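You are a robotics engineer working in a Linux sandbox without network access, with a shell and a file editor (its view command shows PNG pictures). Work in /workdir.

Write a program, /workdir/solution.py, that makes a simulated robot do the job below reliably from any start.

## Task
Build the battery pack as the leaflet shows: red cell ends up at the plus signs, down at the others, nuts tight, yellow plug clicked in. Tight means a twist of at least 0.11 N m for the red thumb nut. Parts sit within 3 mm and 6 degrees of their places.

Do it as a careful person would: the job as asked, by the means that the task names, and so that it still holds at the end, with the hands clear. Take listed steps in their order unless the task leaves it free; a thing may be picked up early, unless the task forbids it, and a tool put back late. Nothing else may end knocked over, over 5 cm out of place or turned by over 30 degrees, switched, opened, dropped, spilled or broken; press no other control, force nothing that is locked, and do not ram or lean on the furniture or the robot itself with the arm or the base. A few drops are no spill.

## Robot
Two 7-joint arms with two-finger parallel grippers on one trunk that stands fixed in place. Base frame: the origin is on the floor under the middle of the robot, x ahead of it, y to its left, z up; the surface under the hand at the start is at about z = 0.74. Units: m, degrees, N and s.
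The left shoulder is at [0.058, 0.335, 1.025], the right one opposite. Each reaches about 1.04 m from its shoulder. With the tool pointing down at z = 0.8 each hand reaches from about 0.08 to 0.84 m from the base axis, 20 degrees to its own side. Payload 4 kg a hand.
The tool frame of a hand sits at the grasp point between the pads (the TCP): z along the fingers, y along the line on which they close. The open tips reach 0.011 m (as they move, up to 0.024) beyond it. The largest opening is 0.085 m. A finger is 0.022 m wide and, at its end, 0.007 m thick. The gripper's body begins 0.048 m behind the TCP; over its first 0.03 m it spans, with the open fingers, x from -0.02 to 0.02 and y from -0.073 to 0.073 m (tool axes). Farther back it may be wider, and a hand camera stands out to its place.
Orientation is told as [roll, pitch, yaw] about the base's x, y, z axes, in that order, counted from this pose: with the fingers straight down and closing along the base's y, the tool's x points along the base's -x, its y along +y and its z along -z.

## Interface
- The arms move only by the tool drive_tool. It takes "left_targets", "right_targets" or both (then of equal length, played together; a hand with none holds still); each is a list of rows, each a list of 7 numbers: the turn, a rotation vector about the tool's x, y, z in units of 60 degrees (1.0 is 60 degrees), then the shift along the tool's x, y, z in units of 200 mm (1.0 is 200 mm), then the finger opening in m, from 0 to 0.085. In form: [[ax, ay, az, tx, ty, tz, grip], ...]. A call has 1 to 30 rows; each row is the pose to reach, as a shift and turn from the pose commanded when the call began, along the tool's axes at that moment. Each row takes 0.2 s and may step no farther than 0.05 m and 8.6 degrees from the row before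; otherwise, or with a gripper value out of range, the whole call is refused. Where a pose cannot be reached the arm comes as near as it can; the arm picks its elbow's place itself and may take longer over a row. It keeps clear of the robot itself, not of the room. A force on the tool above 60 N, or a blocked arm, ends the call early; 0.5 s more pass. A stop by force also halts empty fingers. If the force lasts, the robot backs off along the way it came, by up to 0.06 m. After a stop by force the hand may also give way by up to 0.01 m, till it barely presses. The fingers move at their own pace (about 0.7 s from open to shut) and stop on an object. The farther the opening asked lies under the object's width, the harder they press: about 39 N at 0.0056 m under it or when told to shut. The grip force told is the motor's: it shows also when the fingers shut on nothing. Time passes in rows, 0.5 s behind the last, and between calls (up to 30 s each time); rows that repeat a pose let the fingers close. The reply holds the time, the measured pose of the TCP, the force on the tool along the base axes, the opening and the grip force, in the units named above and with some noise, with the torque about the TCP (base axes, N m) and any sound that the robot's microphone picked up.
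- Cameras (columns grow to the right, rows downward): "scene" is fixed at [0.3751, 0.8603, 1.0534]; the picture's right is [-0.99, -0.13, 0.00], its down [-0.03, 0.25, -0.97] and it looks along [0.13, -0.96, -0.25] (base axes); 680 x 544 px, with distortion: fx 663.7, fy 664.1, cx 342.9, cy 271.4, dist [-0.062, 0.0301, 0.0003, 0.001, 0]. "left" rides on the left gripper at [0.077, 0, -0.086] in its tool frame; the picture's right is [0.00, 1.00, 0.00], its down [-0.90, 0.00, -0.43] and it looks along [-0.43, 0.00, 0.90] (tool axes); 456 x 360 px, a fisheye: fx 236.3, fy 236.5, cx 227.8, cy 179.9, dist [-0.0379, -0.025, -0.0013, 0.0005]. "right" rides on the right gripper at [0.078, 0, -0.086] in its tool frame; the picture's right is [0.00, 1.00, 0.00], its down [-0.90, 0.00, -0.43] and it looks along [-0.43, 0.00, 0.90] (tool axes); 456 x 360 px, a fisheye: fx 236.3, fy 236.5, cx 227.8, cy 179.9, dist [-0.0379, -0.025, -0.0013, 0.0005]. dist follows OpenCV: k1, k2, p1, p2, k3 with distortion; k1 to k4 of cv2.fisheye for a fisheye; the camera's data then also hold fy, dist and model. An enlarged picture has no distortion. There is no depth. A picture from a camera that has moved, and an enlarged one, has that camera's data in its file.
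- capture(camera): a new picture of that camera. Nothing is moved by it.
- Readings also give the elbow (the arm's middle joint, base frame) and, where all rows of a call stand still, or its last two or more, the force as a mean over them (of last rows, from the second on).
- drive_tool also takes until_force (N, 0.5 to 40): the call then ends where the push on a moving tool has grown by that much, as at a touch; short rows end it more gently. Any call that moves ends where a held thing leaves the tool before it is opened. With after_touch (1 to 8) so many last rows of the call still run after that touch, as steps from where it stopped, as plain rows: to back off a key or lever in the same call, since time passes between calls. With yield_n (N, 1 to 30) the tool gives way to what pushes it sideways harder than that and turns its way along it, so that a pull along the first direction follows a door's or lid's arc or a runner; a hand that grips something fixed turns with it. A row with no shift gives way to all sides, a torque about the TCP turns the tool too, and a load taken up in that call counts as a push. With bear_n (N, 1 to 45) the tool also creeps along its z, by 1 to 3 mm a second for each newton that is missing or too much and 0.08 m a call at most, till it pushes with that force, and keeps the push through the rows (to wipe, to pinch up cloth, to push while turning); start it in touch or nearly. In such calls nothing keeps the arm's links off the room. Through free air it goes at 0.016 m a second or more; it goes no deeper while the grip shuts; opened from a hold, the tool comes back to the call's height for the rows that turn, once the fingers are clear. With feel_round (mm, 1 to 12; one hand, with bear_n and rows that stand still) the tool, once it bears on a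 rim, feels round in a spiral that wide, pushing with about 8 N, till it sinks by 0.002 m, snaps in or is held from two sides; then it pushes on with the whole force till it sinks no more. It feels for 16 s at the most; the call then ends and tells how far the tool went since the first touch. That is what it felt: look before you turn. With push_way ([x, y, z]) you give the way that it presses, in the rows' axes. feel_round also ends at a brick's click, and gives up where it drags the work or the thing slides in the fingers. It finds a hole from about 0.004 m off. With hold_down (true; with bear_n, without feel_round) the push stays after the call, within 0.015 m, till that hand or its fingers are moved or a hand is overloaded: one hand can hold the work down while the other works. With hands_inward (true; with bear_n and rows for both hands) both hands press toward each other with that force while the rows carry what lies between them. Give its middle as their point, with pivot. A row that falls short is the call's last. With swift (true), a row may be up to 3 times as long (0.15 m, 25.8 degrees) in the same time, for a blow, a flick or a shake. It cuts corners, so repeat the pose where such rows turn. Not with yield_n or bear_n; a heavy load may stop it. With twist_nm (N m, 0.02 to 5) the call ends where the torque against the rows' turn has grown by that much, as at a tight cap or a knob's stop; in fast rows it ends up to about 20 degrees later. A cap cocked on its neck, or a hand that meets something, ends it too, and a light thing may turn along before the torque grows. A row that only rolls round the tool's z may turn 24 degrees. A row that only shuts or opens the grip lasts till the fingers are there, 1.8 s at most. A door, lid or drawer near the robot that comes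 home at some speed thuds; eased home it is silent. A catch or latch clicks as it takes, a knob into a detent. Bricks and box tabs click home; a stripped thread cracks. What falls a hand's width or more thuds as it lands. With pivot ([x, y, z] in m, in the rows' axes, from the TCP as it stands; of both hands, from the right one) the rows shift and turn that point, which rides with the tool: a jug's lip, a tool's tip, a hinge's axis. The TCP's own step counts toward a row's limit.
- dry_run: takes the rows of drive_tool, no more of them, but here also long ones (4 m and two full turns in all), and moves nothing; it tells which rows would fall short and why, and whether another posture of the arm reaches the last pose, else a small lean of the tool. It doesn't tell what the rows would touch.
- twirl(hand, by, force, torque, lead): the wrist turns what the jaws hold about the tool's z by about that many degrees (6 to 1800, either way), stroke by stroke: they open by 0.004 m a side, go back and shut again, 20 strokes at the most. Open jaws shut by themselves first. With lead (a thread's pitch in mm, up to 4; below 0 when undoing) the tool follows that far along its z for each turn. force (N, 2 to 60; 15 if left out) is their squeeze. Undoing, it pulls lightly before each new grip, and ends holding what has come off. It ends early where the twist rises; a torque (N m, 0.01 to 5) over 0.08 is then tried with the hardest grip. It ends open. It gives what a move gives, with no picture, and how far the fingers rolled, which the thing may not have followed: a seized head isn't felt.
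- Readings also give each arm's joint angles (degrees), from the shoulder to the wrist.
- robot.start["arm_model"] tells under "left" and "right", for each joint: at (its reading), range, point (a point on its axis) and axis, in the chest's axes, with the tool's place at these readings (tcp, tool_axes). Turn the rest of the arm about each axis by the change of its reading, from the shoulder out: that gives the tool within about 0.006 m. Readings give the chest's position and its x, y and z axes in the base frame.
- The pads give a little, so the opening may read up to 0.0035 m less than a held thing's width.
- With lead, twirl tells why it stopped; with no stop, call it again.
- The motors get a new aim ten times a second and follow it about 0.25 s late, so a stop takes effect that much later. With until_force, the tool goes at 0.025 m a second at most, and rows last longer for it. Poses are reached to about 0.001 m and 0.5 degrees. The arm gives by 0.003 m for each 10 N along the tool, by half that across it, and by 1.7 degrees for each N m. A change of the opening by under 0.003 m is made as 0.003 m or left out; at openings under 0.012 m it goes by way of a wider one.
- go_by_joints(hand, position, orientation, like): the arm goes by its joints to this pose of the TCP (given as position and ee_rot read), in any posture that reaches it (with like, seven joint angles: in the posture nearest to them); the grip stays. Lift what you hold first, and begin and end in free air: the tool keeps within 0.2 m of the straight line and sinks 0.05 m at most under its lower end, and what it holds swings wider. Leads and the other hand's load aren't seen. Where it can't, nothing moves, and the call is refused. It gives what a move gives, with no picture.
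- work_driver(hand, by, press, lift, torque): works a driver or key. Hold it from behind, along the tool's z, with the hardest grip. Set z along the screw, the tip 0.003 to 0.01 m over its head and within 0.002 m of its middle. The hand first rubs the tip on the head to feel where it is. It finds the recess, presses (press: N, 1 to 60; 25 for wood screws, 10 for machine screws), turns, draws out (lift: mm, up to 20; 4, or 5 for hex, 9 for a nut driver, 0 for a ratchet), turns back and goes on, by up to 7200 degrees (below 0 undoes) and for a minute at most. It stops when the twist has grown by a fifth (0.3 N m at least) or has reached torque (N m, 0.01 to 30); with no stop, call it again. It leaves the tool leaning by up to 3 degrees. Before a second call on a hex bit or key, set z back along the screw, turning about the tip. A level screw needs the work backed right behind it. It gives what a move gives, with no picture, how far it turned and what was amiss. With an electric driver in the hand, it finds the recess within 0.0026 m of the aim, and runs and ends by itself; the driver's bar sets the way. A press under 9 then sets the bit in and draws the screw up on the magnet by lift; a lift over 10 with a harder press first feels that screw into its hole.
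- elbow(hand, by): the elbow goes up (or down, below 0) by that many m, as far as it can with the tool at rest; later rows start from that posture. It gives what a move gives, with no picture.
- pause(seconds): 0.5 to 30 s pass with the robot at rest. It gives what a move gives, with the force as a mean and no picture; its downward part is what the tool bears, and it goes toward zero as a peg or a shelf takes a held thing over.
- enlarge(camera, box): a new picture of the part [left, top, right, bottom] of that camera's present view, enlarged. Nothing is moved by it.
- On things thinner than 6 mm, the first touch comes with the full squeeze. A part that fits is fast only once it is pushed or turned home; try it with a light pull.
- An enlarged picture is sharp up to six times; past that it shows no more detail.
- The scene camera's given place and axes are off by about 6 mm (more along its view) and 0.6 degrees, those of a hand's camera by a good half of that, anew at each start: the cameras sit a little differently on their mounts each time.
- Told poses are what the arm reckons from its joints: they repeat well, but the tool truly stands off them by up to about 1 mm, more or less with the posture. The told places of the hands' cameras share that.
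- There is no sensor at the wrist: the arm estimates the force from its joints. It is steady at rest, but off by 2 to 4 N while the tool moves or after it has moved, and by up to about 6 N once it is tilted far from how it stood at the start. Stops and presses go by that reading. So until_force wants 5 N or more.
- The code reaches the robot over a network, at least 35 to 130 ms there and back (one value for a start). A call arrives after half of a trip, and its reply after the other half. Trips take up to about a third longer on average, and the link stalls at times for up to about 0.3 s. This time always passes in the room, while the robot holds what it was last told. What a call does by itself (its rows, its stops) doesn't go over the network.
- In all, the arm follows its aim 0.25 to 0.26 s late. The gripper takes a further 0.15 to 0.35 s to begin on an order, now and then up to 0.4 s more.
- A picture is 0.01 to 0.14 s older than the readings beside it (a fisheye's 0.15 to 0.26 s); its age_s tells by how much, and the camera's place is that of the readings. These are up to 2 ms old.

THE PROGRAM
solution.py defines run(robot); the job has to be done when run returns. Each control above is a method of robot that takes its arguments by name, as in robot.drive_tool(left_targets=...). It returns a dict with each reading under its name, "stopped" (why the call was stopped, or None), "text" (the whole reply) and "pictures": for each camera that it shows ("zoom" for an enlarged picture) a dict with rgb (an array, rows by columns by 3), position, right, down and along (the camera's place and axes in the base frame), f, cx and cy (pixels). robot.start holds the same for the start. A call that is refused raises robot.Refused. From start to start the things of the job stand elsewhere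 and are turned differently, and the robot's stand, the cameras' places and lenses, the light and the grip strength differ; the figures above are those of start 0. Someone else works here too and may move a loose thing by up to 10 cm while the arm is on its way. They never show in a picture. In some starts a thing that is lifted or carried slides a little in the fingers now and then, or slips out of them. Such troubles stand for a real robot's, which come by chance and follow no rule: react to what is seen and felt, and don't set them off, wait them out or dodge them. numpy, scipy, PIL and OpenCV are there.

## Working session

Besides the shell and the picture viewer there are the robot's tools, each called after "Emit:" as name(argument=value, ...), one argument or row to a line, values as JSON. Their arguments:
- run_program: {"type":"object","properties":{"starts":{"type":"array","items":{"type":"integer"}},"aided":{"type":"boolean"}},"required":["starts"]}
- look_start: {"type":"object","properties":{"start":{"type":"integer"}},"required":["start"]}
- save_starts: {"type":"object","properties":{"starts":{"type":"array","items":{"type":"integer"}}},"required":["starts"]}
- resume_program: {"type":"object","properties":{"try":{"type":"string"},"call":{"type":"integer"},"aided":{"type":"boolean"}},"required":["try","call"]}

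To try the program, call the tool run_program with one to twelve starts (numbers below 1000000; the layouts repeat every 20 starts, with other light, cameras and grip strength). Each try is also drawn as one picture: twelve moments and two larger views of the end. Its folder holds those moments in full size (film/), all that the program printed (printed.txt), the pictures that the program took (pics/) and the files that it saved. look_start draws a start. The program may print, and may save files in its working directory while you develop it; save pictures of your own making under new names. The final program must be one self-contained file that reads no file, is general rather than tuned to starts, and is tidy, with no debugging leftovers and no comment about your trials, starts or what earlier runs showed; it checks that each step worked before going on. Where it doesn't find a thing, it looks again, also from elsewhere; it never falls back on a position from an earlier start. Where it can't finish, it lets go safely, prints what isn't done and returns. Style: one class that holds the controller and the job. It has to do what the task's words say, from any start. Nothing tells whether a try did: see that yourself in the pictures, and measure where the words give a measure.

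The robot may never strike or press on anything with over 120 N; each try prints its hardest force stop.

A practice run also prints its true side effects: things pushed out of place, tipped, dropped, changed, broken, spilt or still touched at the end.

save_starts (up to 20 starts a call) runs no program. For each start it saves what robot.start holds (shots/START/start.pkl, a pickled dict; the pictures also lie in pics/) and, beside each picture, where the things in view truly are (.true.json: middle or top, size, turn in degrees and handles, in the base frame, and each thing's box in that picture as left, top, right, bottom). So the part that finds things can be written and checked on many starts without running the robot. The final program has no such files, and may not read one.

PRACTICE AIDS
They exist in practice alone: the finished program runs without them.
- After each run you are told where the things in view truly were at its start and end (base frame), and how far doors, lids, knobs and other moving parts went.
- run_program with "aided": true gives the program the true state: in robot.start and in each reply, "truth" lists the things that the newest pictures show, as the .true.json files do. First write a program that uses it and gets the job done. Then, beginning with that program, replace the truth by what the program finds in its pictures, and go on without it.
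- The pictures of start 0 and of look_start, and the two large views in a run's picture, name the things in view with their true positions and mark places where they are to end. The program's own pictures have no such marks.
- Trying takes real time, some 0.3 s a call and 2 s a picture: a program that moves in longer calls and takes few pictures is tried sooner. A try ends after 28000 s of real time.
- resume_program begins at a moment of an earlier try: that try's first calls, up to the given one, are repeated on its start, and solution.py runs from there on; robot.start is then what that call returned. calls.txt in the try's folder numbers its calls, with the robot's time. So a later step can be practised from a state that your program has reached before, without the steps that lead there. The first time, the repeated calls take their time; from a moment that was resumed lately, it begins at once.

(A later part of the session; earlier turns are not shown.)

Emit:
run_program(
  starts=[900,904,906,909,917,903],
  aided=true,
)

```text
start 900: the program ran to its end; ended at 389 s after 216 calls; force stops 0; side effects: none; picture: runs/023_start900/film.png
truly, at the start (base frame, m): green cell middle [0.493, 0.286, 0.759], turned -98.0 degrees; green cell middle [0.487, 0.245, 0.759], turned -98.0 degrees; green cell middle [0.482, 0.203, 0.759], turned -98.0 degrees; green cell middle [0.476, 0.162, 0.759], turned -98.0 degrees; green cell middle [0.47, 0.12, 0.759], turned -98.0 degrees; green cell middle [0.464, 0.078, 0.759], turned -98.0 degrees; grey cell frame middle [0.446, -0.28, 0.747], turned -78.0 degrees; copper link middle [0.687, 0.019, 0.748], turned 4.0 degrees; copper link middle [0.73, -0.351, 0.748], turned 39.0 degrees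; copper link middle [0.48, 0.009, 0.748], turned 22.0 degrees; blue pack cover middle [0.576, -0.319, 0.747], turned -99.0 degrees; red thumb nut middle [0.599, 0.343, 0.746], turned 83.0 degrees; red thumb nut middle [0.709, 0.273, 0.746], turned 20.0 degrees; yellow arming plug middle [0.564, 0.188, 0.746], turned -127.0 degrees; cell holder middle [0.602, -0.034, 0.784], turned -95.0 degrees; cell board middle [0.479, 0.182, 0.745], turned -98.0 degrees
truly, at the end (base frame, m): green cell middle [0.493, 0.286, 0.759], turned -98.0 degrees; green cell middle [0.487, 0.245, 0.759], turned -98.0 degrees; green cell middle [0.482, 0.203, 0.759], turned -98.0 degrees; green cell middle [0.476, 0.162, 0.759], turned -98.0 degrees; green cell middle [0.47, 0.12, 0.759], turned -98.0 degrees; green cell middle [0.464, 0.078, 0.759], turned -98.0 degrees; grey cell frame middle [0.604, -0.021, 0.791], turned 85.0 degrees; copper link middle [0.687, 0.019, 0.748], turned 4.0 degrees; copper link middle [0.73, -0.351, 0.748], turned 39.0 degrees; copper link middle [0.48, 0.009, 0.748], turned 22.0 degrees; blue pack cover middle [0.603, -0.021, 0.805], turned 85.0 degrees; red thumb nut middle [0.599, 0.343, 0.746], turned 83.0 degrees; red thumb nut middle [0.709, 0.273, 0.746], turned 20.0 degrees; yellow arming plug middle [0.564, 0.188, 0.746], turned -127.0 degrees; folded yellow club t-shirt middle [0.524, 0.653, 0.771], turned -94.0 degrees; folded yellow club t-shirt middle [0.528, 0.657, 0.75], turned -96.0 degrees
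upset failed RuntimeError("the left hand doesn't see the offered cover")
The pack is built.

start 904: the program ran to its end; ended at 701 s after 350 calls; force stops 0; side effects: none; picture: runs/023_start904/film.png
truly, at the start (base frame, m): green cell middle [0.364, 0.281, 0.759], turned -97.0 degrees; green cell middle [0.359, 0.239, 0.759], turned -97.0 degrees; green cell middle [0.354, 0.198, 0.759], turned -97.0 degrees; green cell middle [0.349, 0.156, 0.759], turned -97.0 degrees; green cell middle [0.344, 0.114, 0.759], turned -97.0 degrees; green cell middle [0.339, 0.072, 0.759], turned -97.0 degrees; grey cell frame middle [0.306, -0.235, 0.747], turned -86.0 degrees; copper link middle [0.555, 0.13, 0.748], turned 165.0 degrees; copper link middle [0.335, -0.069, 0.748], turned -124.0 degrees; copper link middle [0.489, -0.258, 0.748], turned -21.0 degrees; blue pack cover middle [0.395, -0.313, 0.747], turned -86.0 degrees; red thumb nut middle [0.525, 0.44, 0.746], turned -20.0 degrees; red thumb nut middle [0.487, 0.283, 0.746], turned -123.0 degrees; yellow arming plug middle [0.44, 0.243, 0.746], turned 72.0 degrees; plug rest middle [0.484, 0.187, 0.746], turned -96.0 degrees; leaflet middle [0.678, -0.098, 0.873], turned -96.0 degrees
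truly, at the end (base frame, m): green cell middle [0.364, 0.281, 0.759], turned -97.0 degrees; green cell middle [0.359, 0.239, 0.759], turned -97.0 degrees; green cell middle [0.354, 0.198, 0.759], turned -97.0 degrees; green cell middle [0.349, 0.156, 0.759], turned -97.0 degrees; green cell middle [0.344, 0.114, 0.759], turned -97.0 degrees; green cell middle [0.339, 0.072, 0.759], turned -97.0 degrees; grey cell frame middle [0.452, -0.021, 0.791], turned 84.0 degrees; copper link middle [0.555, 0.13, 0.748], turned 165.0 degrees; copper link middle [0.335, -0.069, 0.748], turned -124.0 degrees; copper link middle [0.489, -0.258, 0.748], turned -21.0 degrees; blue pack cover middle [0.35, -0.221, 0.758], turned -96.0 degrees; red thumb nut middle [0.525, 0.44, 0.746], turned -20.0 degrees; red thumb nut middle [0.487, 0.283, 0.746], turned -123.0 degrees; yellow arming plug middle [0.44, 0.243, 0.746], turned 72.0 degrees; folded yellow club t-shirt middle [0.385, 0.655, 0.771], turned -95.0 degrees; folded yellow club t-shirt middle [0.388, 0.659, 0.75], turned -97.0 degrees
Trouble: the cover can't be made out in the left hand.
Trouble: the cover is no longer where it was.
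Trouble: the cover is no longer where it was.
Trouble: the cover is no longer where it was.
Trouble: the cover is no longer where it was.
FAILED cover
The pack is built.

start 906: the program ran to its end; ended at 502 s after 274 calls; force stops 0; side effects: none; picture: runs/023_start906/film.png
truly, at the start (base frame, m): green cell middle [0.397, 0.406, 0.759], turned -74.0 degrees; green cell middle [0.408, 0.365, 0.759], turned -74.0 degrees; green cell middle [0.419, 0.325, 0.759], turned -74.0 degrees; green cell middle [0.431, 0.284, 0.759], turned -74.0 degrees; green cell middle [0.442, 0.244, 0.759], turned -74.0 degrees; green cell middle [0.453, 0.203, 0.759], turned -74.0 degrees; grey cell frame middle [0.502, -0.112, 0.747], turned 119.0 degrees; copper link middle [0.801, -0.196, 0.748], turned 37.0 degrees; copper link middle [0.674, -0.064, 0.748], turned -74.0 degrees; copper link middle [0.693, -0.263, 0.748], turned 100.0 degrees; blue pack cover middle [0.577, -0.322, 0.747], turned 114.0 degrees; red thumb nut middle [0.537, 0.501, 0.746], turned 23.0 degrees; red thumb nut middle [0.626, 0.268, 0.746], turned -8.0 degrees; yellow arming plug middle [0.624, 0.316, 0.746], turned -36.0 degrees; cell board middle [0.425, 0.305, 0.745], turned -74.0 degrees; cell holder middle [0.584, 0.05, 0.784], turned -84.0 degrees
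truly, at the end (base frame, m): green cell middle [0.397, 0.406, 0.759], turned -74.0 degrees; green cell middle [0.408, 0.365, 0.759], turned -74.0 degrees; green cell middle [0.419, 0.325, 0.759], turned -74.0 degrees; green cell middle [0.431, 0.284, 0.759], turned -74.0 degrees; green cell middle [0.442, 0.244, 0.759], turned -74.0 degrees; green cell middle [0.453, 0.203, 0.759], turned -74.0 degrees; grey cell frame middle [0.583, 0.063, 0.791], turned 96.0 degrees; copper link middle [0.801, -0.196, 0.748], turned 37.0 degrees; copper link middle [0.674, -0.064, 0.748], turned -74.0 degrees; copper link middle [0.693, -0.263, 0.748], turned 100.0 degrees; blue pack cover middle [0.504, 0.054, 0.758], turned -80.0 degrees; red thumb nut middle [0.537, 0.501, 0.746], turned 23.0 degrees; red thumb nut middle [0.626, 0.268, 0.746], turned -8.0 degrees; yellow arming plug middle [0.624, 0.316, 0.746], turned -36.0 degrees; cell board middle [0.425, 0.305, 0.745], turned -74.0 degrees; plug rest middle [0.569, 0.272, 0.746], turned -84.0 degrees
Trouble: no cover was found that can be picked up.
Trouble: the cover is no longer where it was.
Trouble: the cover is no longer where it was.
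Trouble: the cover is no longer where it was.
Trouble: the cover is no longer where it was.
FAILED cover
The pack is built.

start 909: the program ran to its end; ended at 402 s after 211 calls; force stops 0; side effects: none; picture: runs/023_start909/film.png
truly, at the start (base frame, m): green cell middle [0.616, 0.32, 0.759], turned -94.0 degrees; green cell middle [0.614, 0.278, 0.759], turned -94.0 degrees; green cell middle [0.611, 0.236, 0.759], turned -94.0 degrees; green cell middle [0.608, 0.194, 0.759], turned -94.0 degrees; green cell middle [0.606, 0.152, 0.759], turned -94.0 degrees; green cell middle [0.603, 0.111, 0.759], turned -94.0 degrees; grey cell frame middle [0.529, -0.321, 0.747], turned -97.0 degrees; copper link middle [0.754, -0.235, 0.748], turned -133.0 degrees; copper link middle [0.548, -0.179, 0.748], turned 67.0 degrees; copper link middle [0.739, -0.325, 0.748], turned -139.0 degrees; blue pack cover middle [0.662, -0.302, 0.747], turned -102.0 degrees; red thumb nut middle [0.824, 0.341, 0.746], turned 122.0 degrees; red thumb nut middle [0.71, 0.244, 0.746], turned 119.0 degrees; yellow arming plug middle [0.803, 0.136, 0.746], turned -37.0 degrees; cell board middle [0.61, 0.215, 0.745], turned -94.0 degrees; cell holder middle [0.713, -0.046, 0.784], turned -97.0 degrees
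truly, at the end (base frame, m): green cell middle [0.616, 0.32, 0.759], turned -94.0 degrees; green cell middle [0.614, 0.278, 0.759], turned -94.0 degrees; green cell middle [0.611, 0.236, 0.759], turned -94.0 degrees; green cell middle [0.608, 0.194, 0.759], turned -94.0 degrees; green cell middle [0.606, 0.152, 0.759], turned -94.0 degrees; green cell middle [0.603, 0.111, 0.759], turned -94.0 degrees; grey cell frame middle [0.715, -0.034, 0.791], turned -97.0 degrees; copper link middle [0.754, -0.235, 0.748], turned -133.0 degrees; copper link middle [0.547, -0.178, 0.748], turned 68.0 degrees; copper link middle [0.739, -0.325, 0.748], turned -139.0 degrees; blue pack cover middle [0.715, -0.034, 0.805], turned -97.0 degrees; red thumb nut middle [0.824, 0.341, 0.746], turned 122.0 degrees; red thumb nut middle [0.71, 0.244, 0.746], turned 119.0 degrees; yellow arming plug middle [0.803, 0.136, 0.746], turned -37.0 degrees; cell board middle [0.61, 0.215, 0.745], turned -94.0 degrees; folded yellow club t-shirt middle [0.658, 0.643, 0.771], turned -96.0 degrees
upset failed RuntimeError('the frame slipped out of the right hand')
upset failed RuntimeError('the cover slipped out of the left hand')
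The pack is built.

start 917: the program ran to its end; ended at 265 s after 149 calls; force stops 0; side effects: none; picture: runs/023_start917/film.png
truly, at the start (base frame, m): green cell middle [0.525, 0.289, 0.759], turned -96.0 degrees; green cell middle [0.52, 0.248, 0.759], turned -96.0 degrees; green cell middle [0.515, 0.206, 0.759], turned -96.0 degrees; green cell middle [0.51, 0.164, 0.759], turned -96.0 degrees; green cell middle [0.506, 0.122, 0.759], turned -96.0 degrees; green cell middle [0.501, 0.081, 0.759], turned -96.0 degrees; grey cell frame middle [0.524, -0.451, 0.747], turned 93.0 degrees; copper link middle [0.457, -0.121, 0.748], turned -180.0 degrees; copper link middle [0.425, -0.282, 0.748], turned 95.0 degrees; copper link middle [0.423, -0.177, 0.748], turned 85.0 degrees; blue pack cover middle [0.687, -0.422, 0.747], turned 179.0 degrees; red thumb nut middle [0.713, 0.343, 0.746], turned 104.0 degrees; red thumb nut middle [0.639, 0.254, 0.746], turned 116.0 degrees; yellow arming plug middle [0.594, 0.087, 0.746], turned 89.0 degrees; cell board middle [0.513, 0.185, 0.745], turned -96.0 degrees; cell holder middle [0.585, -0.096, 0.784], turned -92.0 degrees
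truly, at the end (base frame, m): green cell middle [0.525, 0.289, 0.759], turned -96.0 degrees; green cell middle [0.52, 0.248, 0.759], turned -96.0 degrees; green cell middle [0.515, 0.206, 0.759], turned -96.0 degrees; green cell middle [0.51, 0.164, 0.759], turned -96.0 degrees; green cell middle [0.506, 0.122, 0.759], turned -96.0 degrees; green cell middle [0.501, 0.081, 0.759], turned -96.0 degrees; grey cell frame middle [0.587, -0.083, 0.791], turned 88.0 degrees; copper link middle [0.457, -0.121, 0.748], turned -180.0 degrees; copper link middle [0.425, -0.282, 0.748], turned 95.0 degrees; copper link middle [0.423, -0.177, 0.748], turned 85.0 degrees; blue pack cover middle [0.587, -0.083, 0.805], turned -92.0 degrees; red thumb nut middle [0.713, 0.343, 0.746], turned 104.0 degrees; red thumb nut middle [0.639, 0.254, 0.746], turned 116.0 degrees; yellow arming plug middle [0.594, 0.087, 0.746], turned 89.0 degrees; folded yellow club t-shirt middle [0.474, 0.586, 0.771], turned -91.0 degrees; folded yellow club t-shirt middle [0.477, 0.59, 0.75], turned -94.0 degrees
upset failed RuntimeError('the right hand met something on its way to the frame')
upset failed RuntimeError('the right arm is at its limit')
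The pack is built.

start 903: the program ran to its end; ended at 223 s after 131 calls; force stops 0; side effects: none; picture: runs/023_start903/film.png
truly, at the start (base frame, m): green cell middle [0.414, 0.267, 0.759], turned -88.0 degrees; green cell middle [0.415, 0.225, 0.759], turned -88.0 degrees; green cell middle [0.416, 0.183, 0.759], turned -88.0 degrees; green cell middle [0.417, 0.141, 0.759], turned -88.0 degrees; green cell middle [0.419, 0.099, 0.759], turned -88.0 degrees; green cell middle [0.42, 0.057, 0.759], turned -88.0 degrees; grey cell frame middle [0.314, -0.425, 0.747], turned -94.0 degrees; copper link middle [0.479, -0.299, 0.748], turned 16.0 degrees; copper link middle [0.392, -0.23, 0.748], turned -27.0 degrees; copper link middle [0.522, -0.419, 0.748], turned -140.0 degrees; blue pack cover middle [0.42, -0.475, 0.747], turned 98.0 degrees; red thumb nut middle [0.586, 0.236, 0.746], turned -117.0 degrees; red thumb nut middle [0.497, 0.2, 0.746], turned 170.0 degrees; yellow arming plug middle [0.62, 0.18, 0.746], turned 163.0 degrees; cell board middle [0.417, 0.162, 0.745], turned -88.0 degrees; plug rest middle [0.528, 0.115, 0.746], turned -94.0 degrees
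truly, at the end (base frame, m): green cell middle [0.414, 0.267, 0.759], turned -88.0 degrees; green cell middle [0.415, 0.225, 0.759], turned -88.0 degrees; green cell middle [0.416, 0.183, 0.759], turned -88.0 degrees; green cell middle [0.417, 0.141, 0.759], turned -88.0 degrees; green cell middle [0.419, 0.099, 0.759], turned -88.0 degrees; green cell middle [0.42, 0.057, 0.759], turned -88.0 degrees; grey cell frame middle [0.503, -0.094, 0.791], turned -94.0 degrees; copper link middle [0.479, -0.299, 0.748], turned 16.0 degrees; copper link middle [0.392, -0.23, 0.748], turned -27.0 degrees; copper link middle [0.522, -0.419, 0.748], turned -140.0 degrees; blue pack cover middle [0.504, -0.093, 0.805], turned -94.0 degrees; red thumb nut middle [0.586, 0.236, 0.746], turned -117.0 degrees; red thumb nut middle [0.497, 0.2, 0.746], turned 170.0 degrees; yellow arming plug middle [0.62, 0.18, 0.746], turned 163.0 degrees; folded yellow club t-shirt middle [0.412, 0.58, 0.771], turned -93.0 degrees; folded yellow club t-shirt middle [0.415, 0.584, 0.75], turned -95.0 degrees
upset failed TypeError("'NoneType' object is not subscriptable")
upset failed TypeError("'NoneType' object is not subscriptable")
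The pack is built.
```

```bash
cd /workdir && ls && ls runs | tail -20 && wc -l dev/p1_geo.py dev/p2_job.py
```

```text
dev
dev_ctx2_backup
dev_ctx4_backup
dev_ctx5_backup
dev_ctx6_backup
dev_ctx7_backup
dev_ctx8_backup
dev_ctx9_backup
pics
runs
shots
solution.py
start0
021_start809
021_start812
021_start813
021_start814
021_start815
021_start818
022_start900
022_start901
022_start904
022_start905
022_start906
022_start909
022_start912
022_start917
023_start900
023_start903
023_start904
023_start906
023_start909
023_start917
  699 dev/p1_geo.py
  980 dev/p2_job.py
 1679 total
```

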